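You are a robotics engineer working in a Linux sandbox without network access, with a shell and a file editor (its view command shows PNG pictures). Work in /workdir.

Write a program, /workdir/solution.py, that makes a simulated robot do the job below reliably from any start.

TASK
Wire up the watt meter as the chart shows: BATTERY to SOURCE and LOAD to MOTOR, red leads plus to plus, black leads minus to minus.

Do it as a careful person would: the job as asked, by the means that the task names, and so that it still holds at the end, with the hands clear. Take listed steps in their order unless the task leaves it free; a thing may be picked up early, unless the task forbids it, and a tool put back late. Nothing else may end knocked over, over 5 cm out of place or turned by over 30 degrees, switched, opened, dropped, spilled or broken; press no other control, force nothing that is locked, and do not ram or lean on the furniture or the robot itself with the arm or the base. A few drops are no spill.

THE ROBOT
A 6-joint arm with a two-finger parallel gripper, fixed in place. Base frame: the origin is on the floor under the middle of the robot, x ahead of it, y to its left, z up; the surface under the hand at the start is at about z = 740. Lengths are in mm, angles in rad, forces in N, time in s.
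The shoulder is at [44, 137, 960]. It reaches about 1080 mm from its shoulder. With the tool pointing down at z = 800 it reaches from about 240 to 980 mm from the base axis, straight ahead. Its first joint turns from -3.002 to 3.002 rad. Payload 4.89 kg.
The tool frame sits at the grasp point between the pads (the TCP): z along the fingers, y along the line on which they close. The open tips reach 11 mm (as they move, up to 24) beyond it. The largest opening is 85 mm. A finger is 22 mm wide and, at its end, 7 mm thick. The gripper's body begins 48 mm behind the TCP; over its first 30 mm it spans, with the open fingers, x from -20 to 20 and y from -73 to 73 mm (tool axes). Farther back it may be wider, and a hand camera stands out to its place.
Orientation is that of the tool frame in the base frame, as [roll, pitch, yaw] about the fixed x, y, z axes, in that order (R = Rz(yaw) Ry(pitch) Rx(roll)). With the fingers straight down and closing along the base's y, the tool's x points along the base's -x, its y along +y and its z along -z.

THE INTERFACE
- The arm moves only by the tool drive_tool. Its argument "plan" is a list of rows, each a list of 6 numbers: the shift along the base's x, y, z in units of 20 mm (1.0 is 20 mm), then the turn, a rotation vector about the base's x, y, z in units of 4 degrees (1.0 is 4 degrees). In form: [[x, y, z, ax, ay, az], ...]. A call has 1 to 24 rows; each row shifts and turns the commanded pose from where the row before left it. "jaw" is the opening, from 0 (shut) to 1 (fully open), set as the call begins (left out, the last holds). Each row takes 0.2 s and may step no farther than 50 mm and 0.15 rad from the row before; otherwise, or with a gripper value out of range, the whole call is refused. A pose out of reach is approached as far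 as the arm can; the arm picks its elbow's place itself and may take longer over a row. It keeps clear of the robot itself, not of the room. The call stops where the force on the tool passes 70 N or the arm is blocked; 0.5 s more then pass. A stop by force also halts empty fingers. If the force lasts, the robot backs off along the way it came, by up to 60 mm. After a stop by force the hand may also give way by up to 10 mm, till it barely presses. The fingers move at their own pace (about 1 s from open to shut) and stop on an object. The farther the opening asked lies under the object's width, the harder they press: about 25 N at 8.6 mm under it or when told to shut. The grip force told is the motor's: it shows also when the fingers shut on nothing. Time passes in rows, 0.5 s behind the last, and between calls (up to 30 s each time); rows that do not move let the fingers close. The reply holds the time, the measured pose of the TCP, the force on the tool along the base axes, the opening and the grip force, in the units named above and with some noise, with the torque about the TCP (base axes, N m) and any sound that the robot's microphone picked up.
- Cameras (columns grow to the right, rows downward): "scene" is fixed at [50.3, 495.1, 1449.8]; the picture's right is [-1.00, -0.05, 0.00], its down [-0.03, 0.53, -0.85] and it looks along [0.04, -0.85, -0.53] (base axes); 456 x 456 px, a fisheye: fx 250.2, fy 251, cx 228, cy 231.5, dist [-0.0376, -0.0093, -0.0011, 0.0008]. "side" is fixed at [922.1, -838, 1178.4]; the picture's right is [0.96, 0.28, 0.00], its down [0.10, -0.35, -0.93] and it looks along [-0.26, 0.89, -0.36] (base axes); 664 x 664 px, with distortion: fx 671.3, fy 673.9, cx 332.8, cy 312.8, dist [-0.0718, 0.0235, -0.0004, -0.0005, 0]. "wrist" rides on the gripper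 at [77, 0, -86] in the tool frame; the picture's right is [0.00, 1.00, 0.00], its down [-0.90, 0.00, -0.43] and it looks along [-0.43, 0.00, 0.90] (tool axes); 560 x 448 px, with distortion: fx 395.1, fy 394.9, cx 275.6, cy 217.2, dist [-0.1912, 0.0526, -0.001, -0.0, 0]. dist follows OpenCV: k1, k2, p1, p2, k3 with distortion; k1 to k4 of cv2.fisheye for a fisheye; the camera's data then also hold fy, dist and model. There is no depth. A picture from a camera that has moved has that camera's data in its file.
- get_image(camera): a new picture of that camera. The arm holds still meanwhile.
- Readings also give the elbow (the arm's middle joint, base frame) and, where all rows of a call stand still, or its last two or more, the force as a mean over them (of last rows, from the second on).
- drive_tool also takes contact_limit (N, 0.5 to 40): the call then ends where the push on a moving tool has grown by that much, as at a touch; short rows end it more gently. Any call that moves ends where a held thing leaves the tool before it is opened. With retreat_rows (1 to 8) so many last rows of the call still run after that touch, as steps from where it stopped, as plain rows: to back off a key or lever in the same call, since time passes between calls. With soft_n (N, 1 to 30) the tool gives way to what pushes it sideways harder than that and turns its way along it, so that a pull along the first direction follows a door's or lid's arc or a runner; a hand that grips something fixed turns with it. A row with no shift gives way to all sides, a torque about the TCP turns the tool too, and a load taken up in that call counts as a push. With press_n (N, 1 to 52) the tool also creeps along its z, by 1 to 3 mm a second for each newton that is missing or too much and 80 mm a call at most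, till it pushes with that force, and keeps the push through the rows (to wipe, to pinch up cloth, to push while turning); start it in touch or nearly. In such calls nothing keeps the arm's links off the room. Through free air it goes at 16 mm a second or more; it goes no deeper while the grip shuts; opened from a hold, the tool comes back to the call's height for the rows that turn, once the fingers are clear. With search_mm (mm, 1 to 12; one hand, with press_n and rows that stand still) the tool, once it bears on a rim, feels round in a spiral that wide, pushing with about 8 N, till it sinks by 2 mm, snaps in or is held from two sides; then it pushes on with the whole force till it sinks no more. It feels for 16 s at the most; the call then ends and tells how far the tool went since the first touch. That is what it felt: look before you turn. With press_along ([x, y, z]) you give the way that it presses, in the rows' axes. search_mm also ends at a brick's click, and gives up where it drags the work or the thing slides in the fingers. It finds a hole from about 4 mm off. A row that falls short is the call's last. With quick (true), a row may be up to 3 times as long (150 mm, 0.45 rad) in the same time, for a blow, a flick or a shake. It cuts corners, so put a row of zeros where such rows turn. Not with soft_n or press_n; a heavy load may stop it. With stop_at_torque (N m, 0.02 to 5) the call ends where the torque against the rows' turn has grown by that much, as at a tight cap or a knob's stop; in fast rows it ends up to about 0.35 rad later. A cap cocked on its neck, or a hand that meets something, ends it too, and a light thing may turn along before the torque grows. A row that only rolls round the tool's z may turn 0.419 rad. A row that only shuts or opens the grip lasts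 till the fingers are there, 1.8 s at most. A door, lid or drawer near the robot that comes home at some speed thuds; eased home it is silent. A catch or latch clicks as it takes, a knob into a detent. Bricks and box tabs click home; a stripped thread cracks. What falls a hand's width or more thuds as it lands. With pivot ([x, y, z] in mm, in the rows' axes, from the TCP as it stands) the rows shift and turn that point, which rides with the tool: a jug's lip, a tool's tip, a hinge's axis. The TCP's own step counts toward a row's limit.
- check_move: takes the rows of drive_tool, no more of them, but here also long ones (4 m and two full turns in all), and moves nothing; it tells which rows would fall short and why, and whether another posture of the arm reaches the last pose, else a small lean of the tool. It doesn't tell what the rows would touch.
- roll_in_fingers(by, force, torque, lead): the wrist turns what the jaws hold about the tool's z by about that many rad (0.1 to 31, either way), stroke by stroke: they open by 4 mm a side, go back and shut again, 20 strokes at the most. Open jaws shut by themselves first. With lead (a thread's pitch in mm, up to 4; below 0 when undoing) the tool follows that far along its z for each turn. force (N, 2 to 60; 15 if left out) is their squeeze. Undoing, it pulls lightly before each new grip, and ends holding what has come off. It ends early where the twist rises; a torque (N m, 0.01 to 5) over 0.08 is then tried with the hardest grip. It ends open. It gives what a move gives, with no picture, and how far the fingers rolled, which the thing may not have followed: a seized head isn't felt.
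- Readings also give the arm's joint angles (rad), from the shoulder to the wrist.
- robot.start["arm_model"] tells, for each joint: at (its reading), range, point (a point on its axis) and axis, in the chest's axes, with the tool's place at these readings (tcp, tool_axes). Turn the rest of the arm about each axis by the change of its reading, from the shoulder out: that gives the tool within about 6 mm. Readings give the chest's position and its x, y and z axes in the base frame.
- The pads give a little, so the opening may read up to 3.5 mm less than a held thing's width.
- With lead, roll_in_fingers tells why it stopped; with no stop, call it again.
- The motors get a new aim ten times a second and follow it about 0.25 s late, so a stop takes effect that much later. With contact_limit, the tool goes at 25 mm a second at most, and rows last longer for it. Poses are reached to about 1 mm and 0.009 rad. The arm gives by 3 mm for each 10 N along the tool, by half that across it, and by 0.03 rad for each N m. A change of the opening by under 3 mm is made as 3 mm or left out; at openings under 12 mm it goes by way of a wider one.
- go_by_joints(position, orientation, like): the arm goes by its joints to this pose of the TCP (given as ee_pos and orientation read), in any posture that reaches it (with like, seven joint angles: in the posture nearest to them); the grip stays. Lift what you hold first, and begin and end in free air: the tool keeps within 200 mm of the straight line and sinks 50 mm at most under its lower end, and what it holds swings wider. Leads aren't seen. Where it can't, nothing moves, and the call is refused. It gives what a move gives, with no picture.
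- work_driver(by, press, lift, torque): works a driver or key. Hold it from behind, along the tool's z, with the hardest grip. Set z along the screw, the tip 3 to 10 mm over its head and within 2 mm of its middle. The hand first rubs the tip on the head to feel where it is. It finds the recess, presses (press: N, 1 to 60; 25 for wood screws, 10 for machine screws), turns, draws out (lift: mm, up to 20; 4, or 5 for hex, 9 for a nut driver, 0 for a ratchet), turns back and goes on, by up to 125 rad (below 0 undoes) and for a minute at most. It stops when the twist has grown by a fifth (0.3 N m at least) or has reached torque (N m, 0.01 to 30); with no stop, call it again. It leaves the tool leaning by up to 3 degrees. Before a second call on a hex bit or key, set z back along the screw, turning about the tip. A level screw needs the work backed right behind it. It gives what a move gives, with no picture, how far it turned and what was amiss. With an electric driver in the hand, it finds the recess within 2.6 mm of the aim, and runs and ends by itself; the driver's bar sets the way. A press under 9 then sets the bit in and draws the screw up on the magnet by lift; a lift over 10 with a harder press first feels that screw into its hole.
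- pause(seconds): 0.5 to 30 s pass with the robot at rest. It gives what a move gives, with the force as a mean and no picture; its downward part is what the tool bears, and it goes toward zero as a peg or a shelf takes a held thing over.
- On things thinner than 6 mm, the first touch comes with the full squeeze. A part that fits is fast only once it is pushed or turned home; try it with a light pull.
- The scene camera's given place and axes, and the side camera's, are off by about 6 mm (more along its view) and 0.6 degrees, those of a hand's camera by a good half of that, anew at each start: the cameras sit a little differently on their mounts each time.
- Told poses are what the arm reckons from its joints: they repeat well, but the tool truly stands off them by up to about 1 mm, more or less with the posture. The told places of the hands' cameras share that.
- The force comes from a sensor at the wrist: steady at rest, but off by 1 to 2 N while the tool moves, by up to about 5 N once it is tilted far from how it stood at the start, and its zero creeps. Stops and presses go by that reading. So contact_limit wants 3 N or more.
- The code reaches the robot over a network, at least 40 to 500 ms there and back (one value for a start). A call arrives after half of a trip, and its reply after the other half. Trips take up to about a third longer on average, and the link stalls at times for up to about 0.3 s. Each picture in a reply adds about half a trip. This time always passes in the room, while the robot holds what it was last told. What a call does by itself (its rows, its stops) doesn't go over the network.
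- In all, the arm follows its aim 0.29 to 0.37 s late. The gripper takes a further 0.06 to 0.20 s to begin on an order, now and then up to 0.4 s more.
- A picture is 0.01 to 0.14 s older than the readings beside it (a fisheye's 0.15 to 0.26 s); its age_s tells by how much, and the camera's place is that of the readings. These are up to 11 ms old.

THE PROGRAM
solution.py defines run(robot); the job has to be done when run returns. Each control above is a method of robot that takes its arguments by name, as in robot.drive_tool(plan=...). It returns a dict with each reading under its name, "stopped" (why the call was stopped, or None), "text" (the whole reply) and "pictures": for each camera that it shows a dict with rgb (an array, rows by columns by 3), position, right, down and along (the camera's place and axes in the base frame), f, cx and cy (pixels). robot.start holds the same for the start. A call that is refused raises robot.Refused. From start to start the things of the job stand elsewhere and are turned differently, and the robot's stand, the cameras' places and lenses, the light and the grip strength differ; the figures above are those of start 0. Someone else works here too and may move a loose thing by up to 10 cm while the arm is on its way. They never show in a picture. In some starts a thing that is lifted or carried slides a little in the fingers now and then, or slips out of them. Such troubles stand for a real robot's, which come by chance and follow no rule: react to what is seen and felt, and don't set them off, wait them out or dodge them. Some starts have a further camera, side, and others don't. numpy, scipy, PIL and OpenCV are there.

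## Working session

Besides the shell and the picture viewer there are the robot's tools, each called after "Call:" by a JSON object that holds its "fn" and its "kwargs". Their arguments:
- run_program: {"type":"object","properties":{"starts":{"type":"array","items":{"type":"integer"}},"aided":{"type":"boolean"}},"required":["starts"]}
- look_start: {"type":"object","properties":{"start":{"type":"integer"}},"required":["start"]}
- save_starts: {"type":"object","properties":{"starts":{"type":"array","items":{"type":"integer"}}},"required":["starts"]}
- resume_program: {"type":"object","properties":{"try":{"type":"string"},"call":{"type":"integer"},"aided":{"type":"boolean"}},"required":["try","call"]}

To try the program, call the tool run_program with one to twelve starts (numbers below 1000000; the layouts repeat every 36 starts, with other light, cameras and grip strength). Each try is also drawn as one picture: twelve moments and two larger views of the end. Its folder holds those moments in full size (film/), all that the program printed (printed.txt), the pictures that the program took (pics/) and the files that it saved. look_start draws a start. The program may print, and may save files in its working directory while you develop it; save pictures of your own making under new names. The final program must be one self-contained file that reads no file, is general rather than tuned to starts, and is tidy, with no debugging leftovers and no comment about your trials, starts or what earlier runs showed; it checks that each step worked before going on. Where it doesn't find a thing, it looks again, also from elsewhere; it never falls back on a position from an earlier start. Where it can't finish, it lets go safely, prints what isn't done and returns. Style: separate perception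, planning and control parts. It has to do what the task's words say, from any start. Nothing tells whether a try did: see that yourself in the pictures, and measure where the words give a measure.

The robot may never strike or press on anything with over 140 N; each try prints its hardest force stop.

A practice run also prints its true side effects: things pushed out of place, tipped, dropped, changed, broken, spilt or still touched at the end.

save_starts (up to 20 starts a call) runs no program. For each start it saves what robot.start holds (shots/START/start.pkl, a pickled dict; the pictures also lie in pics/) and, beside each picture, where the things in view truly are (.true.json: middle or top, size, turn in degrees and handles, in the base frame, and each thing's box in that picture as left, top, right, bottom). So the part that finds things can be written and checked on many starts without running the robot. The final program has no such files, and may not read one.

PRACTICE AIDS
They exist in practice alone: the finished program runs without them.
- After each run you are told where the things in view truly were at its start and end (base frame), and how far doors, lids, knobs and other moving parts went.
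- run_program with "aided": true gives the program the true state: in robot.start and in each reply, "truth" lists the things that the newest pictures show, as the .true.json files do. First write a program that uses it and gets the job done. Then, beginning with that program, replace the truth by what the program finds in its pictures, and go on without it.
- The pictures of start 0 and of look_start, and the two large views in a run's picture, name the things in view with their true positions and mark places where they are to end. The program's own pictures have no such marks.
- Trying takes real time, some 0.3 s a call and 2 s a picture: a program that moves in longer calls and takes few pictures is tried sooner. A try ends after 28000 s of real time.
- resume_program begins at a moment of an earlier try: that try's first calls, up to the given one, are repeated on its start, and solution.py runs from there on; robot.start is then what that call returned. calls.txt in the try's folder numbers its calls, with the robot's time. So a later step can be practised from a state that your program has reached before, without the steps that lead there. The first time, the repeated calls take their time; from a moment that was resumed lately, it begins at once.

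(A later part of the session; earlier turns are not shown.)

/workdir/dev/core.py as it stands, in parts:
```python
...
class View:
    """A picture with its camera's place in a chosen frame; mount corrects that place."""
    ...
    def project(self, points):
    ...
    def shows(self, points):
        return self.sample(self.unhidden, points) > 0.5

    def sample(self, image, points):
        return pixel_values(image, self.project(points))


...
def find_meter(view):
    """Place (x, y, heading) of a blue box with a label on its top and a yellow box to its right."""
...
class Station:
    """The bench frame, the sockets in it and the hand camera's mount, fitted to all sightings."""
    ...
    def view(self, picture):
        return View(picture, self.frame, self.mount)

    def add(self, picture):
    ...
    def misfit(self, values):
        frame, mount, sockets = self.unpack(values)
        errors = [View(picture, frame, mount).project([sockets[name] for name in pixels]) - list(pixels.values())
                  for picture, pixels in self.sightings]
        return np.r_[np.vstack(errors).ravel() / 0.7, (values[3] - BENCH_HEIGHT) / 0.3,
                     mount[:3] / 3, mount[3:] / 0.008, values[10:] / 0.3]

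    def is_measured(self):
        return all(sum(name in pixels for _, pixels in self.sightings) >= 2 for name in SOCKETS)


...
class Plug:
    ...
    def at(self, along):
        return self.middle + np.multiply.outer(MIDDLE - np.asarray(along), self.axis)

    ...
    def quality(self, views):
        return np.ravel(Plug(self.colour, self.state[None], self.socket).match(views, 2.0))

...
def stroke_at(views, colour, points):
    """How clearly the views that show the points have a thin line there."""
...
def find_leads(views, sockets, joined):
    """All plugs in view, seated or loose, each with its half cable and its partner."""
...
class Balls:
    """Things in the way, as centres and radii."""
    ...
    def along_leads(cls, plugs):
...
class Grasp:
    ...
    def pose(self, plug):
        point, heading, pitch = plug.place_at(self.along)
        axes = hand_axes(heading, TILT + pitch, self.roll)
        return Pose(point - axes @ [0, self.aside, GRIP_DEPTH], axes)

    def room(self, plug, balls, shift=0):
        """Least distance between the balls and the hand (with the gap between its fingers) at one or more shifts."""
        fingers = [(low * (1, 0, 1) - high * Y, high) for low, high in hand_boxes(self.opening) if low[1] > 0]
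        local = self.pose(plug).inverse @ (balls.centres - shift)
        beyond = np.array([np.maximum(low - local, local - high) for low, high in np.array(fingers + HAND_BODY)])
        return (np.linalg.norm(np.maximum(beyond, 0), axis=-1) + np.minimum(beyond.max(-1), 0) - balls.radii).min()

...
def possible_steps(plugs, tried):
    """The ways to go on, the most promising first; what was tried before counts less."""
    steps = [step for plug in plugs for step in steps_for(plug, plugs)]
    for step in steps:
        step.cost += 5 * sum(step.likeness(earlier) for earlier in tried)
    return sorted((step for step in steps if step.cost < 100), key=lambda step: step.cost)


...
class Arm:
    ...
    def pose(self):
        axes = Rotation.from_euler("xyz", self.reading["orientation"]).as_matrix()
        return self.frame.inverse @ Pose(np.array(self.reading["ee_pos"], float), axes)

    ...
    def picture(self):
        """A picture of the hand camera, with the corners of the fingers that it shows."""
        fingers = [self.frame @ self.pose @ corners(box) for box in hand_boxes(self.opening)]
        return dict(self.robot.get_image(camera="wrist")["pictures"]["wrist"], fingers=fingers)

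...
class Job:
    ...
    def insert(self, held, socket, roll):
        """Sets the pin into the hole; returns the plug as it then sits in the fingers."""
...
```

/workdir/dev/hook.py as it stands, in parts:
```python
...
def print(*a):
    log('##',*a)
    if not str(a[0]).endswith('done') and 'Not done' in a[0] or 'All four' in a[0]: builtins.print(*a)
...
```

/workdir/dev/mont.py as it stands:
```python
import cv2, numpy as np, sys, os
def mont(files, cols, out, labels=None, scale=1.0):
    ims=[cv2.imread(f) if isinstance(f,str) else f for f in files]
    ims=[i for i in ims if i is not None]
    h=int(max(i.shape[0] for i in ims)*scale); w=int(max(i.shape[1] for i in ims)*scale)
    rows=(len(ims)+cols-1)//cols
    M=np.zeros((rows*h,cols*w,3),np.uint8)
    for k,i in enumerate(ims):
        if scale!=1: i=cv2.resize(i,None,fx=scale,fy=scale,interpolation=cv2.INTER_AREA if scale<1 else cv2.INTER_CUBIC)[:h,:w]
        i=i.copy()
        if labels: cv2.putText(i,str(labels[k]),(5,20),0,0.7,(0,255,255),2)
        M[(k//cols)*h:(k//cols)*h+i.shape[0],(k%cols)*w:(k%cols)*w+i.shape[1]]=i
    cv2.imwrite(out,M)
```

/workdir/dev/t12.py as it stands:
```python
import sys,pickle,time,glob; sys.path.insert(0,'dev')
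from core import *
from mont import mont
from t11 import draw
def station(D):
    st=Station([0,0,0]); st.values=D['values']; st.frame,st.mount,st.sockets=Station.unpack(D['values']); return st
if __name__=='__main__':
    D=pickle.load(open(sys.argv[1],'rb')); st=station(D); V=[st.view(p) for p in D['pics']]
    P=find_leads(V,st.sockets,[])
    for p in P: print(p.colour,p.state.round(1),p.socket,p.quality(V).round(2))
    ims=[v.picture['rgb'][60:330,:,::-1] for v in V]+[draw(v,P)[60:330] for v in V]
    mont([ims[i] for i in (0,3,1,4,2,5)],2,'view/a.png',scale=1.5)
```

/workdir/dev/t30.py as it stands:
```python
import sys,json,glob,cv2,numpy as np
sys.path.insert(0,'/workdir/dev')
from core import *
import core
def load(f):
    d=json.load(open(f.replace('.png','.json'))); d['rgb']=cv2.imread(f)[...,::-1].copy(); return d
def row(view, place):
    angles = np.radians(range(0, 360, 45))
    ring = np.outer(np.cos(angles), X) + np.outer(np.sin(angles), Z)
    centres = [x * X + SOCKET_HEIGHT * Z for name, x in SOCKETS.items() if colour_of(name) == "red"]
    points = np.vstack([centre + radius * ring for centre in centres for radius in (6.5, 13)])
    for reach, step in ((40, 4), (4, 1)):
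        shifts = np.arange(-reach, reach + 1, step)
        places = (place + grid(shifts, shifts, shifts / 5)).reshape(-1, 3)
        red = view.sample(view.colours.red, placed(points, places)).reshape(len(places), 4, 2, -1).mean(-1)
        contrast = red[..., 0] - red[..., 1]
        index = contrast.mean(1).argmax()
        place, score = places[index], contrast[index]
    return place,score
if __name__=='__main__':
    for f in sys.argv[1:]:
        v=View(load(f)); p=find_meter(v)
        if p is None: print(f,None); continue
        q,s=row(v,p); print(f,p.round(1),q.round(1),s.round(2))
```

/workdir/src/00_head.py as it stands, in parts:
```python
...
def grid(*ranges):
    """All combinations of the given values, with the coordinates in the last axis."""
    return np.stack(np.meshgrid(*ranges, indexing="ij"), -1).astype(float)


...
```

```bash
cd /workdir && cat dev/hook.py; head -30 runs/027_start109/log.txt | cut -c1-220; cat dev/ev.py
```

```text
# ---------------- development logging ----------------
import pickle, time, builtins
np.set_printoptions(suppress=True,precision=1,linewidth=220)
LOG=None; CALLS=[0]
def log(*a):
    global LOG
    LOG=LOG or open('log.txt','w'); builtins.print(*a,file=LOG); LOG.flush()
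def print(*a):
    log('##',*a)
    if not str(a[0]).endswith('done') and 'Not done' in a[0] or 'All four' in a[0]: builtins.print(*a)
class Spy:
    def __init__(s,r): s.r=r; s.start=r.start; s.truth=None; s.Refused=r.Refused
    def __getattr__(s,k):
        def f(**kw):
            CALLS[0]+=1; r=getattr(s.r,k)(**kw)
            if k=='get_image': s.truth=r.get('truth')
            return r
        return f
_drive=Arm.drive
def drive(s,rows,**o):
    r=_drive(s,rows,**o); l=s.reading
    if s.pose.p[2]<130 or l['stopped']:
        log('   c%d'%CALLS[0],'t',l['t'],s.pose.p,'F',s.force,'w',l['grip_width'],l['grasp_force'],o or '',(l['stopped'] or '').replace('the force on the tool','F')[:90],l.get('heard',''))
    return r
Arm.drive=drive
def desc(p): return f"{p.colour[0]}{p.state}{p.socket or ''}"
_fl=find_leads; NS=[0]
def find_leads(views,sockets,joined):
    t=time.process_time(); P=_fl(views,sockets,joined); NS[0]+=1
    pickle.dump(dict(values=JOB[0].station.values,pics=[v.picture for v in views],truth=JOB[0].arm.robot.truth),open('s%02d.pkl'%NS[0],'wb'))
    log('SURVEY',NS[0],'call',CALLS[0],'cpu %.1f'%(time.process_time()-t),len(P),'plugs; seated',[(p.socket[0]+p.socket[-1],round(float(p.tip[1]),1),round(float(p.quality(views)[0]),2)) for p in P if p.socket],'unpaired',sum(p.partner is None for p in P))
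    return P
_do=Job.do
def do(s,st):
    B=Balls.along_leads([p for p in LAST[0] if p is not st.plug])
    log('STEP',desc(st.plug),'->',st.socket or 'DRAG %s'%st.shift,tuple(vars(st.grasp).values()),'cost %.1f room %.1f'%(st.cost,st.grasp.room(st.plug,B)),'covered',B.cover(st.plug),'call',CALLS[0]); return _do(s,st)
Job.do=do
_ps=possible_steps; LAST=[0]
def possible_steps(plugs,*a):
    LAST[0]=plugs; t=time.process_time(); r=_ps(plugs,*a); log('   plan cpu %.1f'%(time.process_time()-t),len(r)); return r
_hp=Job.held_plug; NH=[0]
def held_plug(s,e):
    _look=s.look
    def look():
        v=_look(); NH[0]+=1; pickle.dump(dict(values=s.station.values,pic=v.picture,pose=(s.arm.pose.p,s.arm.pose.R),exp=(e.colour,e.state),truth=s.arm.robot.truth),open('h%02d.pkl'%NH[0],'wb')); return v
    s.look=look
    try: h=_hp(s,e)
    finally: del s.look
    R=hand_axes(0,TILT)
    log('   held',NH[0],'tip',R@h.tip,'expected',R@e.tip,'angles',angles_of(R@h.axis)); return h
Job.held_plug=held_plug
_init=Job.__init__; JOB=[0]
def init(s,r): _init(s,Spy(r)); JOB[0]=s
Job.__init__=init
_ms=Job.measure_station
def ms(s):
    r=_ms(s)
    if r: log('STATION',s.station.values[:7],s.station.values[7:10]*1000,'res %.2f'%(np.abs(s.station.misfit(s.station.values)[:-31]).mean()*.7))
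    return r
Job.measure_station=ms
_sw=Arm.swing
def sw(s,*a):
    log('   WIGGLE'); return _sw(s,*a)
Arm.swing=sw
   c9 t 14.3 [ -1.5 -49.9 118.6] F [-0.6  0.1  0.1] w 85.1 0.1   
STATION [802.1 -62.9 315.  740.   -2.3   0.2  -6.2] [2.1 2.  0.7] res 0.09
SURVEY 1 call 20 cpu 2.5 8 plugs; seated [] unpaired 0
   plan cpu 4.9 1126
STEP r[  95.9 -111.2    6.2  -11.4   -0.6] -> MOTOR + (33, 24, 0, 0.0) cost 3.1 room 33.9 covered False call 21
   c22 t 38.2 [  93.3 -127.1   90.7] F [-0.4  0.4 -0.6] w 24.5 0.1 {'jaw': 0.2823529411764706}  
   c24 t 39.7 [  92.4 -125.3   79.5] F [-0.6  0.6  0. ] w 24.5 0.0   
   c25 t 42.5 [  94.8 -118.3   35.6] F [-0.2 -0.2  0.5] w 24.5 0.1 {'contact_limit': 5}  
   c26 t 45.4 [  95.  -116.    25.9] F [-0.2  0.9  0.8] w 23.9 0.1 {'contact_limit': 3} stopped in row 11: F changed by as much as was asked; the commanded pose now lies on the r 
   c27 t 46.9 [  95.1 -116.1   26.2] F [0.4 0.6 1.1] w 12.1 29.9 {'jaw': 0.0}  
   c28 t 48.1 [  95.2 -115.9   28.7] F [0.1 0.6 0.2] w 12.1 29.6 {'contact_limit': 8}  
   c30 t 51.4 [  94.7 -116.1   80.2] F [-0.3  0.3 -0.8] w 12.1 29.3 {'contact_limit': 8}  
   c31 t 55.0 [156.2 -94.5  79.8] F [-1.1 -0.1  0.2] w 12.1 30.0 {'contact_limit': 8}  
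   c32 t 56.9 [156.5 -94.4  58.3] F [-0.8 -0.3  0.5] w 12.1 29.9 {'contact_limit': 8}  
   held 1 tip [  2.   35.4 -18.7] expected [ -0.   36.4 -20.3] angles [0.  2.4]
   c34 t 60.5 [154.7 -42.3  56.8] F [-1.2 -0.4 -0.5] w 12.1 30.1 {'contact_limit': 8}  
   c35 t 64.1 [154.5 -28.3  57.8] F [ 0.1 -2.8  1.5] w 12.1 29.7 {'contact_limit': 12}  
   c36 t 65.3 [154.5 -27.   57.8] F [ 1.3 -2.8  0.3] w 12.1 29.9   
   c37 t 66.6 [154.4 -26.3  57.8] F [-0.9 -6.9  0.5] w 12.1 30.0   
   c38 t 67.8 [154.4 -25.   58. ] F [ -1.2 -11.    1.8] w 12.1 30.1   
   c39 t 69.0 [154.7 -24.2  57.9] F [ -3.5 -13.7   2.1] w 12.1 29.9   
   c40 t 70.2 [154.8 -23.6  58. ] F [ -4.  -16.2   2.6] w 12.1 30.6   
   c41 t 71.5 [154.8 -19.9  58. ] F [ -1.6 -10.7   2.2] w 12.1 29.8   snap
   c42 t 72.7 [154.9 -19.9  58.2] F [ -3.7 -16.8   3.6] w 12.1 29.3   
   c43 t 73.9 [154.9 -19.7  58.2] F [ -2.9 -19.6   3.3] w 12.1 29.4   
   c44 t 74.9 [154.8 -19.9  58.1] F [-1.3 -6.9  1.7] w 12.1 30.3   
## MOTOR +: done
   c45 t 76.8 [154.8 -19.9  58.2] F [-0.4 -0.2  0.1] w 21.6 0.0 {'jaw': 0.25882352941176473}  
SURVEY 2 call 52 cpu 2.6 8 plugs; seated [('M+', 15.7, 0.76)] unpaired 0
   plan cpu 3.7 875
import sys,pickle,glob,re; sys.path.insert(0,'dev')
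from core import *
from t12 import station
for d in sorted(glob.glob('runs/%s_*'%sys.argv[1]),key=lambda d:int(d.split('start')[1])):
    L=open(d+'/log.txt').read().split('\n'); fs=sorted(glob.glob(d+'/s[0-9]*.pkl')); res='?'
    if fs:
        D=pickle.load(open(fs[-1],'rb')); st=station(D)
        if D['truth']:
            T=[st.frame.inverse@t['centre'] for t in D['truth'] if 'plug' in t['name']]
            n=[min(SOCKETS,key=lambda k:abs(SOCKETS[k]-t[0])) if t[2]>30 and t[1]>-30 else None for t in T]
            ok=len(T)==8 and all(n[i] and OTHER_END[n[i]]==n[i+1] for i in range(0,8,2))
            res=('PAIRS OK' if ok else 'BAD')+' depth %.1f..%.1f'%(min(t[1] for t in T)+28,max(t[1] for t in T)+28)
    F=[-float(m.group(1)) for l in L for m in [re.search(r'F \[ *[-\d.]+ +([-\d.]+) ',l)] if m]
    snapF=[]
    for i,l in enumerate(L):
        if l.rstrip().endswith('snap'): snapF.append(-float(re.search(r'F \[ *[-\d.]+ +([-\d.]+) ',L[i-1] if 'F [' in L[i-1] else L[i-2]).group(1)))
    g=[float(m.group(1)) for l in L for m in [re.search(r' w 1[12]\.\d ([\d.]+)',l)] if m]
    rooms=[float(re.search(r'room ([-\d.]+)',l).group(1)) for l in L if l.startswith('STEP') and 'room' in l]
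    print(d[5:],res,'| steps',len(rooms),'minroom',min(rooms,default=0),'covered',sum('covered True' in l for l in L),'| grip %.0f'%np.median(g or [0]),'presnap',[round(f) for f in snapF],'maxF',max(F,default=0),'wig',sum('WIGGLE' in l for l in L),'drags',sum('DRAG' in l for l in L),'looks',sum(l.startswith('   held') for l in L),'| short',sum(1 for l in L if l.startswith('SURVEY') and (' 8 plugs' not in l or 'unpaired 0' not in l)))
    for l in L:
        if l.startswith('##') and not l.endswith(': done') and 'All four' not in l: print('      ',l[:150])
```

```bash
cd /workdir && cat > dev/t31.py <<'E'
# replays the station measurement from the saved pictures of a run
import sys
sys.path.insert(0,'/workdir/dev')
from t30 import *
def replay(d,verbose=False):
    fs=sorted(glob.glob(d+'/pics/*_wrist.png'))[1:8]
    pics=[load(f) for f in fs]
    v=View(pics[0]); p=find_meter(v)
    place,s=row(v,p)
    st=Station(place)
    for pic in pics: st.add(pic)
    r=st.misfit(st.values); n=sum(len(p) for _,p in st.sightings)*2
    print(d[5:],'mount',st.mount[:3].round(1),np.degrees(st.mount[3:]).round(2),'h',st.values[3].round(1),[len(p) for _,p in st.sightings],'rms',(0.7*np.sqrt((r[:n]**2).mean())).round(2),st.is_measured(),st.values[:3].round(1))
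    return st
if __name__=='__main__':
    for d in sys.argv[1:]:
        try: replay(d)
        except Exception as e: print(d,'ERR',e)
E
python3 dev/t31.py runs/02[789]_* runs/019_*
```

```text
027_start109 mount [-2.3  0.2 -6.2] [0.12 0.11 0.04] h 740.0 [2, 7, 3, 4, 4, 5, 4] rms 0.11 True [802.1 -62.9 315. ]
027_start110 mount [ 0.3 -1.5  2. ] [-0.05  0.04 -0.33] h 740.1 [7, 6, 3, 4, 4, 4, 4] rms 0.12 True [871.4 -63.7 315. ]
027_start111 mount [-0.1 -3.2 -8.7] [-0.02  0.01  0.12] h 740.0 [5, 6, 3, 4, 4, 4, 4] rms 0.22 True [835.8 -28.9 315. ]
027_start112 mount [-2.6  0.7 -3.5] [-0.33 -0.06 -0.51] h 740.0 [1, 6, 3, 4, 4, 4, 4] rms 0.12 True [835.8 -98.1 315. ]
027_start113 mount [ 1.  -0.2  5.5] [ 0.12 -0.17  0.21] h 740.0 [4, 7, 3, 4, 4, 4, 4] rms 0.17 True [ 872.6 -133.8  315. ]
027_start114 mount [ 2.2 -1.1  6.2] [-0.12 -0.16 -0.17] h 740.1 [1, 6, 3, 4, 4, 4, 4] rms 0.13 True [871.6   9.5 315. ]
027_start115 mount [-0.5  2.2 -1.1] [-0.26  0.22  0.56] h 740.0 [7, 3, 4, 4, 4, 4] rms 0.15 True [835.2 -99.1 315. ]
027_start116 mount [-2.8  1.3  6. ] [-0.24  0.13 -0.7 ] h 740.0 [4, 6, 3, 4, 4, 4, 3] rms 0.16 True [836.2 -97.5 315. ]
027_start117 mount [ 0.3  0.5 -1.7] [-0.21  0.02  0.29] h 740.0 [7, 3, 4, 4, 4, 4] rms 0.12 True [837.3 -98.  315. ]
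027_start252 mount [ 1.2  4.2 -1. ] [-0.13  0.41  0.13] h 740.0 [1, 6, 3, 4, 4, 4, 4] rms 0.1 True [837.6 -26.4 315.1]
027_start288 mount [ 2.5 -2.  -2.3] [-0.06  0.08  0.04] h 740.0 [1, 6, 3, 4, 4, 4, 4] rms 0.19 True [835.5 -25.5 315. ]
027_start324 mount [-4.3  1.6 -0.8] [0.12 0.05 0.  ] h 740.0 [3, 6, 1, 4, 4, 4, 4] rms 0.15 True [836.4 -27.1 315. ]
028_start2016 mount [0.  1.2 5.3] [-0.38 -0.02 -0.07] h 740.1 [2, 6, 3, 4, 4, 4, 4] rms 0.12 True [836.7 -26.6 315. ]
028_start2017 mount [1.9 1.7 4.4] [-0.28 -0.11  0.3 ] h 740.0 [7, 1, 4, 4, 4, 4] rms 0.11 True [800.1 -61.9 315. ]
028_start2018 mount [ 4.1 -0.1 -0.5] [-0.13 -0.2   0.27] h 740.0 [4, 6, 3, 4, 4, 4, 4] rms 0.14 True [871.5 -63.2 315.1]
028_start2019 mount [-3.2 -0.5  0.3] [ 0.13 -0.07 -0.19] h 740.0 [5, 6, 3, 4, 4, 4, 4] rms 0.15 True [834.7 -27.5 315. ]
028_start2020 mount [0.7 1.  2.7] [ 0.18  0.55 -0.08] h 740.1 [7, 6, 3, 4, 4, 4, 4] rms 0.14 True [836.2 -96.3 315. ]
028_start2021 mount [-3.3 -0.7 -4.3] [ 0.44 -0.01  0.03] h 740.0 [6, 5, 4, 4, 4] rms 0.09 True [ 869.9 -133.6  314.9]
028_start2022 mount [ 0.1  1.6 -2.1] [-0.48  0.12 -0.13] h 740.0 [5, 6, 3, 4, 4, 4, 4] rms 0.19 True [870.2   8.5 315. ]
028_start2023 mount [ 1.  -1.   3.1] [-0.5  -0.26 -0.03] h 740.1 [3, 7, 3, 4, 4, 5, 4] rms 0.19 True [835.6 -97.5 315. ]
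028_start2024 mount [ 1.7 -0.   5.3] [-0.28  0.29 -0.08] h 740.1 [1, 7, 3, 4, 4, 4, 4] rms 0.18 True [835.8 -98.5 315. ]
028_start2025 mount [ 0.5 -2.5 -1.3] [-0.05 -0.1   0.1 ] h 740.0 [5, 6, 3, 4, 4, 4, 4] rms 0.15 True [837.2 -96.9 315.1]
028_start2026 mount [0.7 0.2 0.7] [-0.28  0.13 -0.21] h 740.0 [1, 6, 3, 4, 4, 4, 4] rms 0.07 True [834.7 -96.6 315.1]
028_start2027 mount [1.3 2.4 0. ] [ 0.2   0.15 -0.25] h 739.9 [5, 6, 3, 4, 4, 5, 4] rms 0.15 True [835.2 -98.1 315. ]
029_start2028 mount [-2.4  0.3 -0.5] [-0.12 -0.11 -0.07] h 740.0 [3, 6, 3, 4, 4, 4, 4] rms 0.18 True [ 471.7 -608.3  270.1]
029_start2029 mount [-0.1  1.7 -1.9] [-0.25 -0.12  0.06] h 740.0 [2, 5, 3, 4, 4, 4, 4] rms 0.13 True [836.1 -96.7 315. ]
029_start2030 mount [-1.8  1.7 -3.3] [-0.49  0.05 -0.06] h 740.0 [4, 5, 3, 4, 4, 4, 4] rms 0.11 True [836.5 -95.8 315. ]
029_start2031 mount [ 2.1 -0.9  2. ] [-0.2   0.07 -0.18] h 740.0 [6, 3, 4, 4, 4, 4] rms 0.14 True [ 470.9 -610.4  270. ]
029_start2032 mount [-0.4  2.2 -2.7] [-0.24 -0.11  0.17] h 740.0 [7, 3, 4, 4, 4, 4] rms 0.12 True [610.9 473.    0. ]
029_start2033 mount [ -0.9   0.7 -11.6] [-0.04  0.06  0.08] h 740.0 [3, 1, 1, 2] rms 0.27 False [837.6 -24.9 314.9]
029_start2034 mount [ 1.6 -0.4  4.1] [0.04 0.21 0.2 ] h 740.0 [4, 7, 3, 4, 4, 4, 4] rms 0.14 True [799.8   8.3 315. ]
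029_start2035 mount [-2.6  0.9  3.2] [-0.07  0.29 -0.02] h 740.0 [4, 7, 3, 4, 4, 4, 4] rms 0.19 True [ 872.7 -132.9  315. ]
029_start2036 mount [-2.1 -1.4 11.4] [-0.22  0.19 -0.31] h 740.0 [2, 5, 3, 4, 4, 4, 3] rms 0.2 True [870.8 -61.4 315. ]
029_start2037 mount [ 0.5 -1.6  3.4] [-0.25  0.09 -0.16] h 740.1 [4, 6, 3, 4, 4, 5, 4] rms 0.16 True [610.7 471.    0. ]
029_start2038 mount [-1.1  1.8 -2.8] [-0.15  0.15 -0.16] h 740.0 [3, 6, 3, 4, 4, 4, 4] rms 0.12 True [ 6.116e+02  4.718e+02 -1.000e-01]
029_start2039 mount [ 3.3 -0.   2.4] [-0.05 -0.19  0.06] h 740.0 [1, 7, 3, 4, 4, 4, 4] rms 0.13 True [799.1   8.1 315. ]
019_start1001 mount [-1.7 -2.9 -2.3] [-0.15  0.09  0.09] h 740.1 [3, 7, 3, 4, 4, 4, 4] rms 0.17 True [870.3 -62.2 315. ]
019_start1002 mount [ 0.2 -1.3  8.8] [-0.23  0.07 -0.27] h 740.0 [6, 3, 4, 4, 4, 3] rms 0.2 True [871.9   8.9 314.9]
019_start1003 mount [-2.1 -5.2  3.8] [ 0.14 -0.02 -0.01] h 740.1 [2, 7, 3, 4, 4, 4, 3] rms 0.14 True [ 5.591e+02  4.725e+02 -1.000e-01]
019_start1004 mount [-0.  -1.8 -1.4] [-0.18 -0.24 -0.31] h 740.0 [3, 6, 3, 4, 4, 4, 4] rms 0.1 True [871.5 -62.4 315. ]
019_start1005 mount [-1.3  0.4 -4.9] [0.07 0.12 0.06] h 740.0 [4, 6, 3, 4, 4, 4, 4] rms 0.12 True [559.4 470.5  -0. ]
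019_start1006 mount [ 5.7 -1.5 -5.5] [-0.15  0.22 -0.03] h 740.0 [2, 6, 2, 4, 4, 4, 4] rms 0.11 True [764.6 -25.  315.1]
019_start1007 mount [ 3.5 -0.8  2.7] [-0.08  0.39  0.38] h 740.0 [1, 7, 3, 4, 4, 4, 4] rms 0.15 True [835.9 -98.7 315. ]
019_start1008 mount [ 0.2 -0.3  1. ] [-0.26  0.27  0.1 ] h 740.0 [3, 7, 3, 4, 4, 4, 4] rms 0.13 True [836.3 -25.9 315.1]
019_start1009 mount [-0.1  0.2 -5.6] [-0.25  0.51  0.03] h 740.0 [5, 3, 4, 4, 4, 4] rms 0.15 True [800.1 -61.5 315. ]
019_start1010 mount [0.7 1.4 5.6] [-0.2  -0.1   0.13] h 740.0 [6, 1, 4, 4, 4, 4] rms 0.21 True [870.1 -62.5 315. ]
019_start139 mount [-1.1  1.5  2.5] [-0.29 -0.06 -0.32] h 740.0 [1, 6, 3, 4, 4, 4, 4] rms 0.19 True [559.2 472.3   0. ]
019_start142 mount [ 0.3 -0.9 -3.2] [-0.13  0.38  0.03] h 740.0 [4, 6, 3, 4, 4, 4, 4] rms 0.13 True [766.1 -27.7 315. ]
```

```bash
cd /workdir && ls runs/029_start2039/pics/*.png | tail -32 | xargs -n1 basename | tr '\n' ' '; tail -60 runs/029_start2039/calls.txt | cut -c1-80 | paste - - - ; cat dev/t17.py dev/t12.py
```

```text
213_wrist.png 224_wrist.png 240_wrist.png 242_wrist.png 244_wrist.png 247_wrist.png 258_wrist.png 273_wrist.png 275_wrist.png 277_wrist.png 280_wrist.png 282_wrist.png 284_wrist.png 286_wrist.png 288_wrist.png 290_wrist.png 294_wrist.png 302_wrist.png 304_wrist.png 306_wrist.png 309_wrist.png 311_wrist.png 313_wrist.png 315_wrist.png 317_wrist.png 319_wrist.png 321_wrist.png 323_wrist.png 325_wrist.png 328_wrist.png 330_wrist.png 332_wrist.png 229 499.9 s drive_tool	230 502.0 s drive_tool	231 507.9 s drive_tool
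232 510.3 s drive_tool	233 510.7 s get_image	234 513.2 s drive_tool
235 513.6 s get_image	236 516.0 s drive_tool	237 516.4 s get_image
238 520.5 s drive_tool	239 521.1 s get_image	240 523.7 s drive_tool
241 524.1 s get_image	242 526.7 s drive_tool	243 527.3 s get_image
244 534.5 s drive_tool	245 535.0 s get_image	246 537.4 s drive_tool
247 537.9 s get_image	248 540.4 s drive_tool	249 540.8 s get_image
250 544.2 s check_move	251 547.9 s drive_tool	252 548.5 s get_image
253 550.5 s drive_tool	254 553.6 s drive_tool	255 555.7 s drive_tool
256 557.1 s drive_tool	257 563.1 s drive_tool	258 565.5 s drive_tool
259 568.3 s drive_tool	260 568.8 s get_image	261 571.2 s drive_tool
262 571.7 s get_image	263 574.0 s drive_tool	264 574.7 s get_image
265 578.8 s drive_tool	266 579.4 s get_image	267 581.7 s drive_tool
268 582.2 s get_image	269 584.9 s drive_tool	270 585.4 s get_image
271 592.0 s drive_tool	272 592.5 s get_image	273 594.8 s drive_tool
274 595.3 s get_image	275 597.7 s drive_tool	276 598.2 s get_image
277 602.6 s drive_tool	278 603.0 s get_image	279 605.4 s drive_tool
280 605.9 s get_image	281 608.4 s drive_tool	282 608.8 s get_image
283 613.1 s drive_tool	284 613.6 s get_image	285 616.2 s drive_tool
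286 616.7 s get_image	287 619.1 s drive_tool	288 619.6 s get_image
import sys,pickle,time,glob; sys.path.insert(0,'dev')
from core import *
from t12 import station
from t11 import draw
from mont import mont
np.set_printoptions(suppress=True,precision=1,linewidth=200)
# usage: x0 x1 files...   (rectified crop of the view nearest to the middle)
x0,x1=map(float,sys.argv[1:3]); ims=[]
for f in sys.argv[3:]:
    D=pickle.load(open(f,'rb')); st=station(D); V=[st.view(p) for p in D['pics']]; P=find_leads(V,st.sockets,[])
    v=min(V[:3],key=lambda v:abs(v.pose.p[0]-(x0+x1)/2))
    G=grid(np.arange(30,-290,-0.6),np.arange(x0,x1,0.6),[15])[:,:,0][...,[1,0,2]]
    im=np.ascontiguousarray(v.sample(np.asarray(v.picture['rgb'],np.float32),G).astype(np.uint8)[...,::-1])
    def px(q):
        c=v.pose.p; q=c+(q-c)*((15-c[2])/(q[...,2:]-c[2])); return np.stack([(q[...,0]-x0)/0.6,(30-q[...,1])/0.6],-1)
    for p in P:
        for q in px(p.at([0,16,43,54])): cv2.circle(im,tuple(q.round().astype(int)),2,(0,255,0),-1)
        for q in px(p.cable): cv2.circle(im,tuple(q.round().astype(int)),1,(255,255,0),-1)
    cv2.putText(im,f[-14:-4],(5,425),0,0.5,(255,0,0),1); ims.append(im)
    if D['truth']:
        T=[st.frame.inverse@t['centre'] for t in D['truth'] if 'plug' in t['name']]
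        print(f[-14:-4],len(P),[(p.socket[0]+p.socket[-1],round(float(p.tip[1]),1),round(float(min(T,key=lambda t:np.linalg.norm(t-p.middle))[1]+28),1)) for p in P if p.socket])
mont(ims,max(1,min(len(ims),int(1700/((x1-x0)/0.6)))),'view/a.png')
import sys,pickle,time,glob; sys.path.insert(0,'dev')
from core import *
from mont import mont
from t11 import draw
def station(D):
    st=Station([0,0,0]); st.values=D['values']; st.frame,st.mount,st.sockets=Station.unpack(D['values']); return st
if __name__=='__main__':
    D=pickle.load(open(sys.argv[1],'rb')); st=station(D); V=[st.view(p) for p in D['pics']]
    P=find_leads(V,st.sockets,[])
    for p in P: print(p.colour,p.state.round(1),p.socket,p.quality(V).round(2))
    ims=[v.picture['rgb'][60:330,:,::-1] for v in V]+[draw(v,P)[60:330] for v in V]
    mont([ims[i] for i in (0,3,1,4,2,5)],2,'view/a.png',scale=1.5)
```

```bash
cd /workdir && cat > dev/t32.py <<'E'
# usage: run_dir x0 x1 ; rectified crops of all surveys of a clean run, with the plugs found
import sys
sys.path.insert(0,'/workdir/dev')
from t31 import *
from mont import mont
np.set_printoptions(suppress=True,precision=1,linewidth=200)
def surveys(d):
    st=replay(d); out=[]; cur=[]
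    for f in sorted(glob.glob(d+'/pics/*_wrist.png'))[8:]:
        v=st.view(load(f)); v.name=f[-13:-10]
        if v.pose.p[2]>400:
            if len(cur)>=3: out.append(cur); cur=[]
            cur.append(v)
        elif v.pose.p[2]>340: cur.append(v)
        elif cur: out.append(cur); cur=[]
    if cur: out.append(cur)
    return st,out
def crop(V,P,x0,x1,label,k=0.6):
    v=min(V[:3],key=lambda v:abs(v.pose.p[0]-(x0+x1)/2))
    G=grid(np.arange(30,-260,-k),np.arange(x0,x1,k),[15])[:,:,0][...,[1,0,2]]
    im=np.ascontiguousarray(v.sample(np.asarray(v.picture['rgb'],np.float32),G).astype(np.uint8)[...,::-1])
    def px(q):
        c=v.pose.p; q=c+(q-c)*((15-c[2])/(q[...,2:]-c[2])); return np.stack([(q[...,0]-x0)/k,(30-q[...,1])/k],-1)
    for p in P:
        for q in px(p.at([0,16,43,54])): cv2.circle(im,tuple(q.round().astype(int)),2,(0,255,0),-1)
        for q in px(p.cable): cv2.circle(im,tuple(q.round().astype(int)),1,(255,255,0),-1)
    cv2.putText(im,label,(5,im.shape[0]-10),0,0.5,(255,0,0),1); return im
if __name__=='__main__':
    d=sys.argv[1]; x0,x1=map(float,sys.argv[2:4]); st,S=surveys(d); ims=[]
    for i,V in enumerate(S):
        if len(sys.argv)>4 and str(i) not in sys.argv[4].split(','): continue
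        P=find_leads(V,st.sockets,[])
        print(i,V[0].name,len(V),[(p.colour[0],p.socket and p.socket[0]+p.socket[-1] or p.state,p.partner is not None) for p in P])
        ims.append(crop(V,P,x0,x1,'%d %s'%(i,V[0].name)))
    mont(ims,max(1,min(len(ims),int(1700/((x1-x0)/0.6)))),'view/a.png')
E
python3 dev/t32.py runs/029_start2039 -220 120 0,2,3,4,5,6,7,8,9 | cut -c1-420
```

```text
029_start2039 mount [ 3.3 -0.   2.4] [-0.1 -0.2  0.1] h 740.0 [1, 7, 3, 4, 4, 4, 4] rms 0.13 True [799.1   8.1 315. ]
0 020 3 [('r', array([-218.5, -105.9,    5.5,   10.8,   -1.9]), True), ('r', array([-157.2,  -95. ,    6.5,   10.8,   -2.5]), True), ('r', array([ 47.2, -89.6,   6.2, -32.9,  -0.6]), True), ('r', array([ -6.9, -58.5,   6.5, -33.5,  -1.2]), True), ('b', array([-114.2,  -63.2,    6.2,   -0.9,   -1.2]), True), ('b', array([210. , -94.5,   7. , -17. ,  -5. ]), True), ('b', array([-48.6, -68.3,   7.2,   0.2,  -5. ]), True
2 102 3 [('r', array([-218.5, -105.9,    5.2,   10.8,   -1.2]), True), ('r', array([-157.3,  -94.7,    5.8,   10.8,   -3.1]), True), ('r', array([ 47.5, -89.2,   6. , -33.5,  -1.2]), True), ('r', array([ -6.7, -58.3,   6.2, -33.5,  -1.9]), True), ('b', 'L-', True), ('b', 'M-', True), ('b', array([-114.2,  -63.2,    5.8,   -1.5,   -0.6]), True), ('b', array([-48.7, -68.3,   6.8,  -0.4,  -4.4]), True)]
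3 138 3 [('r', 'S+', True), ('r', array([ 47.3, -89.2,   6.2, -33.5,  -0.6]), True), ('r', array([ -6.9, -58.5,   6.2, -33.5,  -1.9]), True), ('r', array([-193.4, -107.9,    5. ,   63.8,   -3.1]), True), ('b', 'L-', True), ('b', 'M-', True), ('b', array([-114.2,  -63. ,    6. ,   -0.9,   -1.9]), True), ('b', array([-48.9, -68.3,   6.8,  -0.4,  -3.8]), True)]
4 172 3 [('r', 'B+', True), ('r', 'S+', True), ('r', array([ 47.2, -89.6,   6.5, -32.9,  -1.2]), True), ('r', array([ -7.2, -58.9,   6.5, -33.5,  -1.2]), True), ('b', 'L-', True), ('b', 'M-', True), ('b', array([-114.2,  -63.2,    6.8,   -0.9,   -2.5]), True), ('b', array([-48.6, -68.5,   7.2,   0.9,  -4.4]), True)]
5 206 3 [('r', 'B+', True), ('r', 'S+', True), ('r', array([ 33.4, -98.4,   5.5, -52.6,  -1.2]), True), ('r', array([ -7.8, -59.7,   5.8, -54.5,  -0.6]), True), ('b', 'B-', True), ('b', 'L-', True), ('b', 'M-', True), ('b', array([-43.8, -56.4,   6.2, -24.9,  -5. ]), True)]
6 240 3 [('r', 'B+', True), ('r', 'S+', True), ('r', 'M+', True), ('r', array([ 16.3, -31.7,   6.2, -10.1,  -2.5]), True), ('b', 'B-', True), ('b', 'L-', True), ('b', 'M-', True), ('b', array([ -0.2, -54.7,   9.5,  23.8,  -5.6]), True)]
7 273 6 [('r', 'B+', True), ('r', 'S+', True), ('r', 'L+', True), ('r', 'M+', True), ('b', 'B-', False), ('b', 'L-', True), ('b', 'M-', True)]
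8 286 3 [('r', 'B+', True), ('r', 'S+', True), ('r', 'L+', True), ('r', 'M+', True), ('b', 'B-', True), ('b', 'L-', True), ('b', 'M-', True), ('b', array([264.8,  11. ,   4.8,   3. ,  21.2]), True)]
9 302 6 [('r', 'B+', True), ('r', 'S+', True), ('r', 'L+', True), ('r', 'M+', True), ('b', 'B-', False), ('b', 'L-', True), ('b', 'M-', True)]
```

View /workdir/view/a.png

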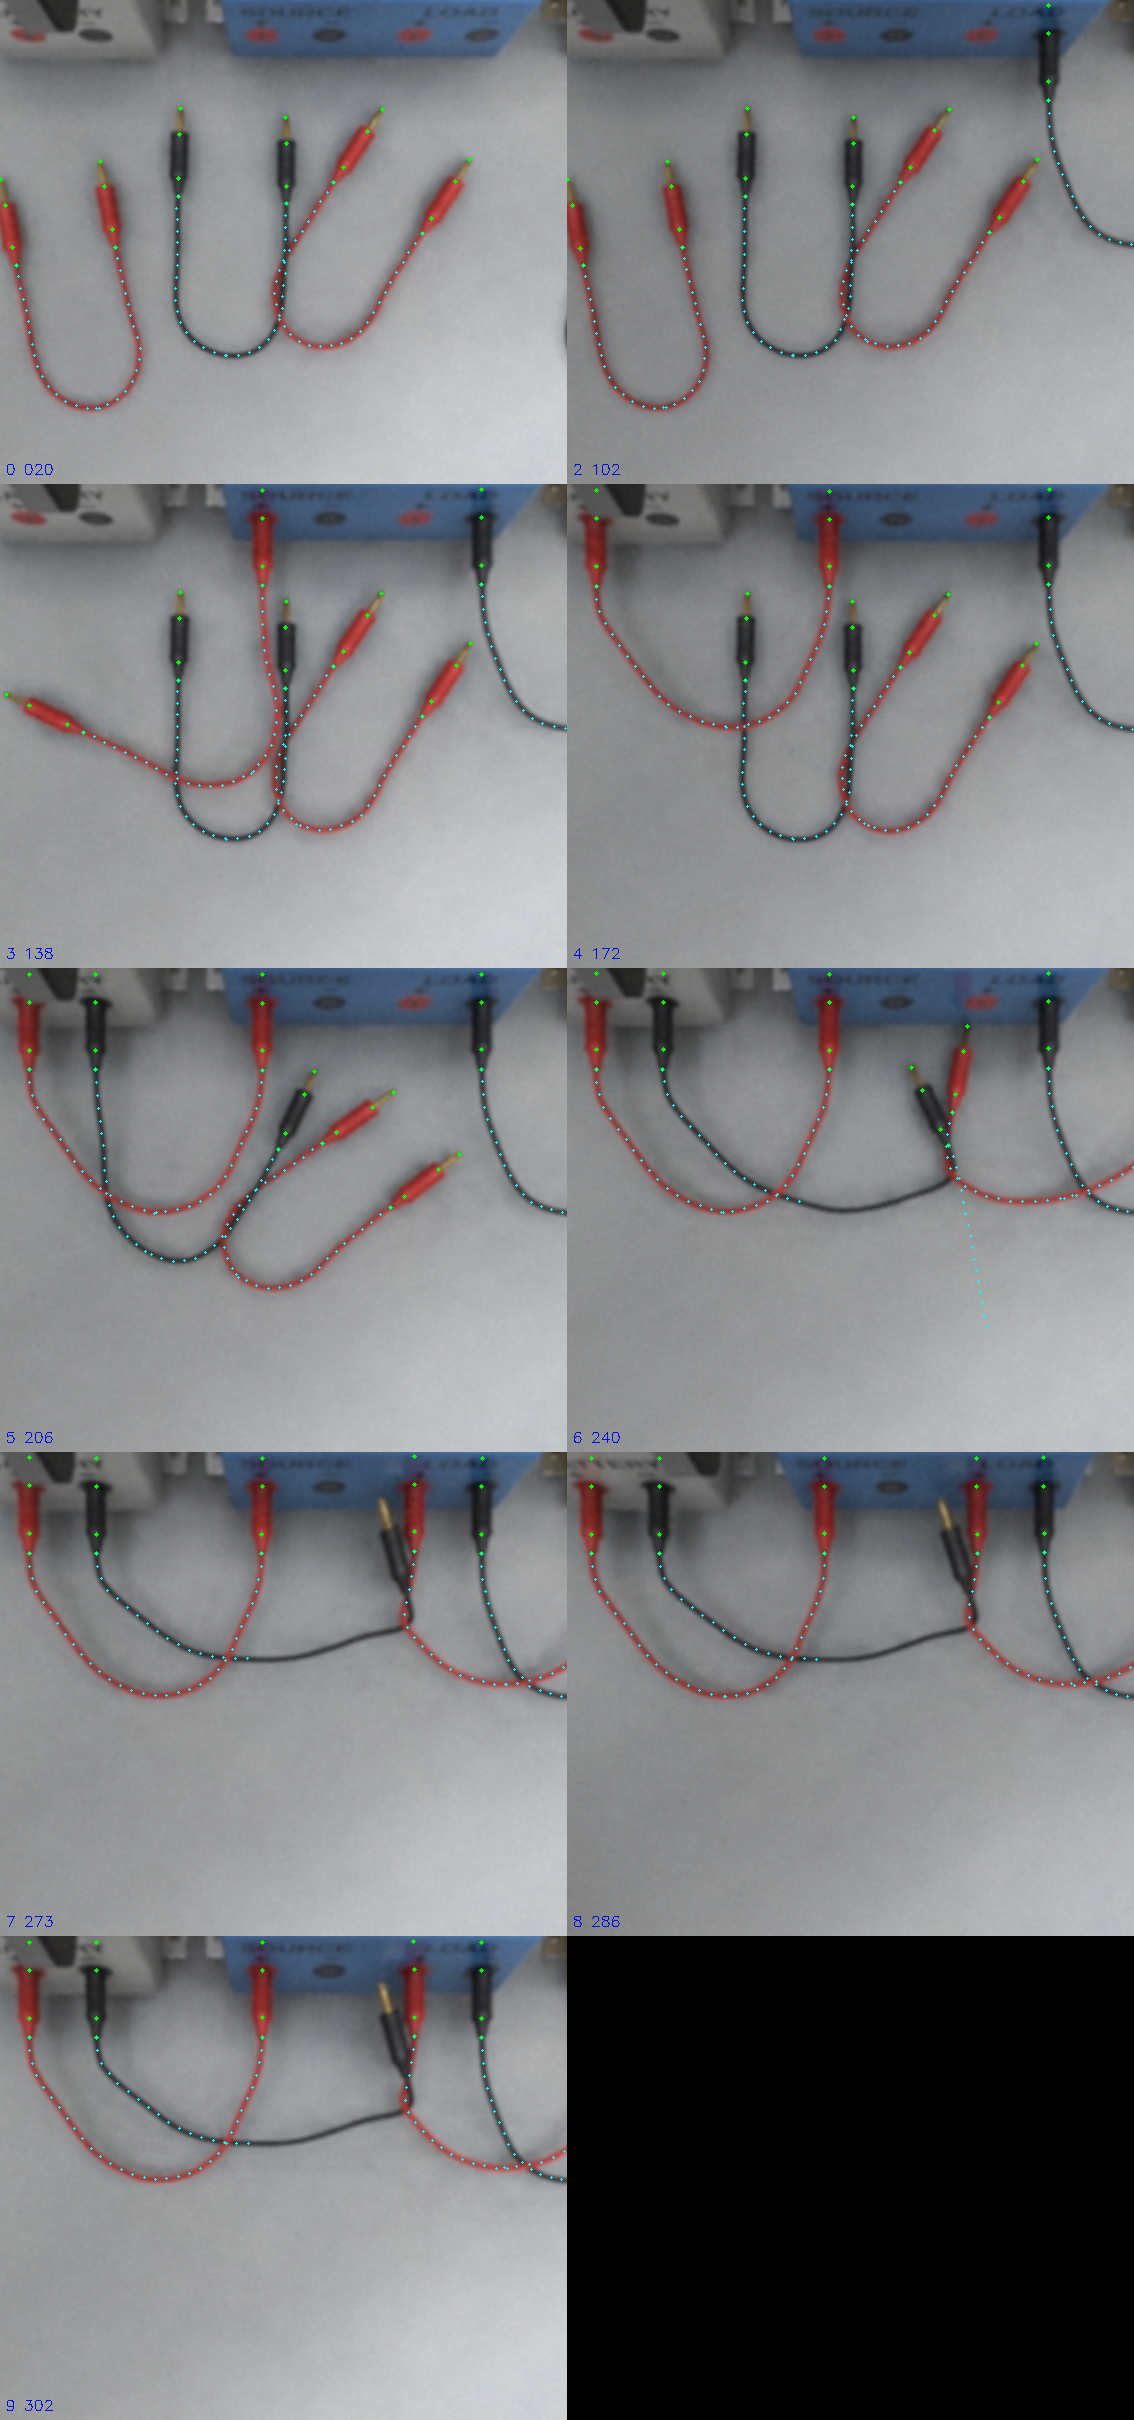

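```bash
cd /workdir && for d in runs/*_start*; do s=${d##*start}; if [ $((s%36)) -eq 23 ]; then echo $d; grep -h "^STEP\|^##" $d/log.txt 2>/dev/null | cut -c1-170; fi; done; cat > dev/t33.py <<'E'
import sys
sys.path.insert(0,'/workdir/dev')
from t32 import *
d=sys.argv[1]; st,S=surveys(d)
for i in map(int,sys.argv[2].split(',')):
    P=find_leads(S[i],st.sockets,[]); print('survey',i); seen=set()
    for s in possible_steps(P,[]):
        k=(id(s.plug),s.socket)
        if k in seen: continue
        seen.add(k); B=Balls.along_leads([p for p in P if p is not s.plug])
        print('  ',s.plug.colour,s.plug.state,s.socket,s.shift,tuple(vars(s.grasp).values()),'cost %.1f room %.1f'%(s.cost,s.grasp.room(s.plug,B)))
E
python3 dev/t33.py runs/029_start2039 4,5,6
```

```text
runs/016_start23
STEP b[150.9 -77.8   5.  -15.8  -2.5] -> LOAD - (33, 24, 0, 0.0) cost 4.3 room 34.2 covered False call 21
## LOAD -: done
STEP b[192.4 -98.2   4.  -58.1  -0.6] -> MOTOR - (33, 24, 0, 0.0) cost -8.0 room 52.9 covered False call 50
## FAULT shallow MOTOR -
## MOTOR -: done
STEP b[180.1 -32.    5.2 -18.8  -1.9] -> MOTOR - (33, 24, 0, 0.0) cost -8.0 room 55.4 covered False call 73
## MOTOR -: done
STEP r[-157.6  -94.7    7.2   10.8   -2.5] -> SOURCE + (33, 24, 0, 0.0) cost 4.6 room 18.1 covered False call 102
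## SOURCE +: done
STEP r[-193.1 -107.5    4.    63.8    0. ] -> BATTERY + (33, 24, 0, 0.0) cost -8.0 room 45.4 covered False call 131
## FAULT drop BATTERY +
## BATTERY +: the fingers don't hold the plug alone
STEP r[-189.1  -96.7    6.5   60.    -4.4] -> BATTERY + (33, 24, 0, 0.0) cost -8.0 room 46.8 covered False call 152
## BATTERY +: done
STEP b[-114.6  -62.4    5.5   -1.5    0. ] -> BATTERY - (33, 24, 0, 0.0) cost 3.6 room 12.3 covered False call 181
## FAULT drop BATTERY -
## BATTERY -: the fingers don't hold the plug alone
STEP b[-149.1  -73.8    6.5   14.5   -1.9] -> BATTERY - (30, 24, 3, 0.0) cost 12.1 room 1.1 covered False call 202
## FAULT shallow BATTERY -
## BATTERY -: done
STEP b[-157.9  -36.5    9.2  -12.   -11.9] -> BATTERY - (33, 24, 0, 0.0) cost 3.2 room 4.0 covered False call 225
## BATTERY -: done
STEP r[ 34.3 -97.3   5.2 -55.1   0.6] -> MOTOR + (33, 24, 0, 0.0) cost 3.8 room 27.9 covered False call 254
## MOTOR +: done
STEP r[ 20.7 -31.4   6.5 -13.2  -1.9] -> LOAD + (30, 24, 3, 0.0) cost 8.1 room -1.7 covered False call 290
## LOAD +: done
STEP b[-11.4 -62.5   5.5  -2.8   0. ] -> SOURCE - (33, 24, 0, 0.0) cost -8.0 room 8.1 covered False call 320
## SOURCE -: done
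## All four leads are plugged in as the chart shows.
runs/029_start2039
029_start2039 mount [ 3.3 -0.   2.4] [-0.1 -0.2  0.1] h 740.0 [1, 7, 3, 4, 4, 4, 4] rms 0.13 True [799.1   8.1 315. ]
survey 4
   black [-114.2  -63.2    6.8   -0.9   -2.5] BATTERY - [0. 0. 3.] (33, 24, 0, 0.0) cost 3.6 room 12.7
   red [ 47.2 -89.6   6.5 -32.9  -1.2] MOTOR + [-13.6 -21.    3. ] (33, 24, 0, 0.0) cost 7.1 room 8.2
   red [ 47.2 -89.6   6.5 -32.9  -1.2] None [-19.  -29.4  -0. ] (75, 20, 0.0, 0.0) cost 17.1 room 40.7
   black [-114.2  -63.2    6.8   -0.9   -2.5] None [  -1.7 -110.    -0. ] (110, 20, 0.0, 0.0) cost 21.8 room 14.4
   red [ -7.2 -58.9   6.5 -33.5  -1.2] LOAD + [0. 0. 3.] (33, 24, 0, 0.0) cost 27.3 room 12.1
   black [-48.6 -68.5   7.2   0.9  -4.4] SOURCE - [0. 0. 3.] (37, 24, 3, 0.0) cost 49.4 room -3.1
   black [-48.6 -68.5   7.2   0.9  -4.4] None [-53.5 -96.1  -0. ] (155, 20, 0.0, 0.0) cost 53.0 room 2.0
   red [ -7.2 -58.9   6.5 -33.5  -1.2] None [  -6.7 -109.8   -0. ] (155, 20, 0.0, 0.0) cost 65.6 room -2.7
survey 5
   red [ 33.4 -98.4   5.5 -52.6  -1.2] MOTOR + [0. 0. 3.] (33, 24, 0, 0.0) cost 3.8 room 28.1
   black [-43.8 -56.4   6.2 -24.9  -5. ] SOURCE - [0. 0. 3.] (30, 24, 3, 0.0) cost 14.2 room -3.7
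   red [ 33.4 -98.4   5.5 -52.6  -1.2] None [-27.8 -21.2  -0. ] (75, 20, 0.0, 0.0) cost 17.8 room 32.0
   red [ -7.8 -59.7   5.8 -54.5  -0.6] LOAD + [0. 0. 3.] (33, 24, 0, 0.0) cost 27.9 room 5.2
   black [-43.8 -56.4   6.2 -24.9  -5. ] None [  4.9 -54.8  -0. ] (75, 20, 0.0, 0.0) cost 58.6 room -7.3
   red [ -7.8 -59.7   5.8 -54.5  -0.6] None [-33.2 -72.8  -0. ] (155, 20, 0.0, 0.0) cost 60.3 room -0.9
survey 6
   red [ 16.3 -31.7   6.2 -10.1  -2.5] LOAD + [0. 0. 3.] (30, 24, 3, 0.0) cost 5.2 room -0.7
   black [ -0.2 -54.7   9.5  23.8  -5.6] SOURCE - [0. 0. 3.] (33, 24, -3, 0.0) cost 15.4 room -4.5
   red [ 16.3 -31.7   6.2 -10.1  -2.5] None [34.5 -6.2 -0. ] (135, 20, 0.0, 0.0) cost 36.3 room 7.0
   black [ -0.2 -54.7   9.5  23.8  -5.6] None [-100.7  -44.3   -0. ] (75, 20, 0.0, 0.0) cost 73.8 room -10.7
```

```bash
cd /workdir && python3 - <<'E'
import sys; sys.path.insert(0,'dev')
from t32 import *
st,S=surveys('runs/029_start2039')
V=S[8]; P=find_leads(V,st.sockets,[]); p=P[-1]
print(p.state,p.quality(V),stroke_at(V,'black',p.cable).mean(),[v.shows(p.middle) for v in V])
ims=[]
v=max(V,key=lambda v:v.pose.p[0]); im=v.picture['rgb'][...,::-1].copy()
for q in v.project(np.vstack([p.at([0,16,43,54]),p.cable])): cv2.circle(im,tuple(q.round().astype(int)),1,(0,255,0),-1)
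ims.append(im); ims.append(cv2.imread('runs/029_start2039/pics/294_wrist.png'))
v=S[0][1]; c=v.project(np.array([-50,-125,3.])).astype(int)
ims.append(cv2.resize(v.picture['rgb'][c[1]-45:c[1]+45,c[0]-56:c[0]+56,::-1],(560,448),interpolation=cv2.INTER_CUBIC))
cv2.imwrite('view/a.png',np.hstack(ims))
E
```

```text
029_start2039 mount [ 3.3 -0.   2.4] [-0.1 -0.2  0.1] h 740.0 [1, 7, 3, 4, 4, 4, 4] rms 0.13 True [799.1   8.1 315. ]
[264.8  11.    4.8   3.   21.2] [0.6 0.2] 0.5754726 [np.True_, np.True_, np.False_]
```

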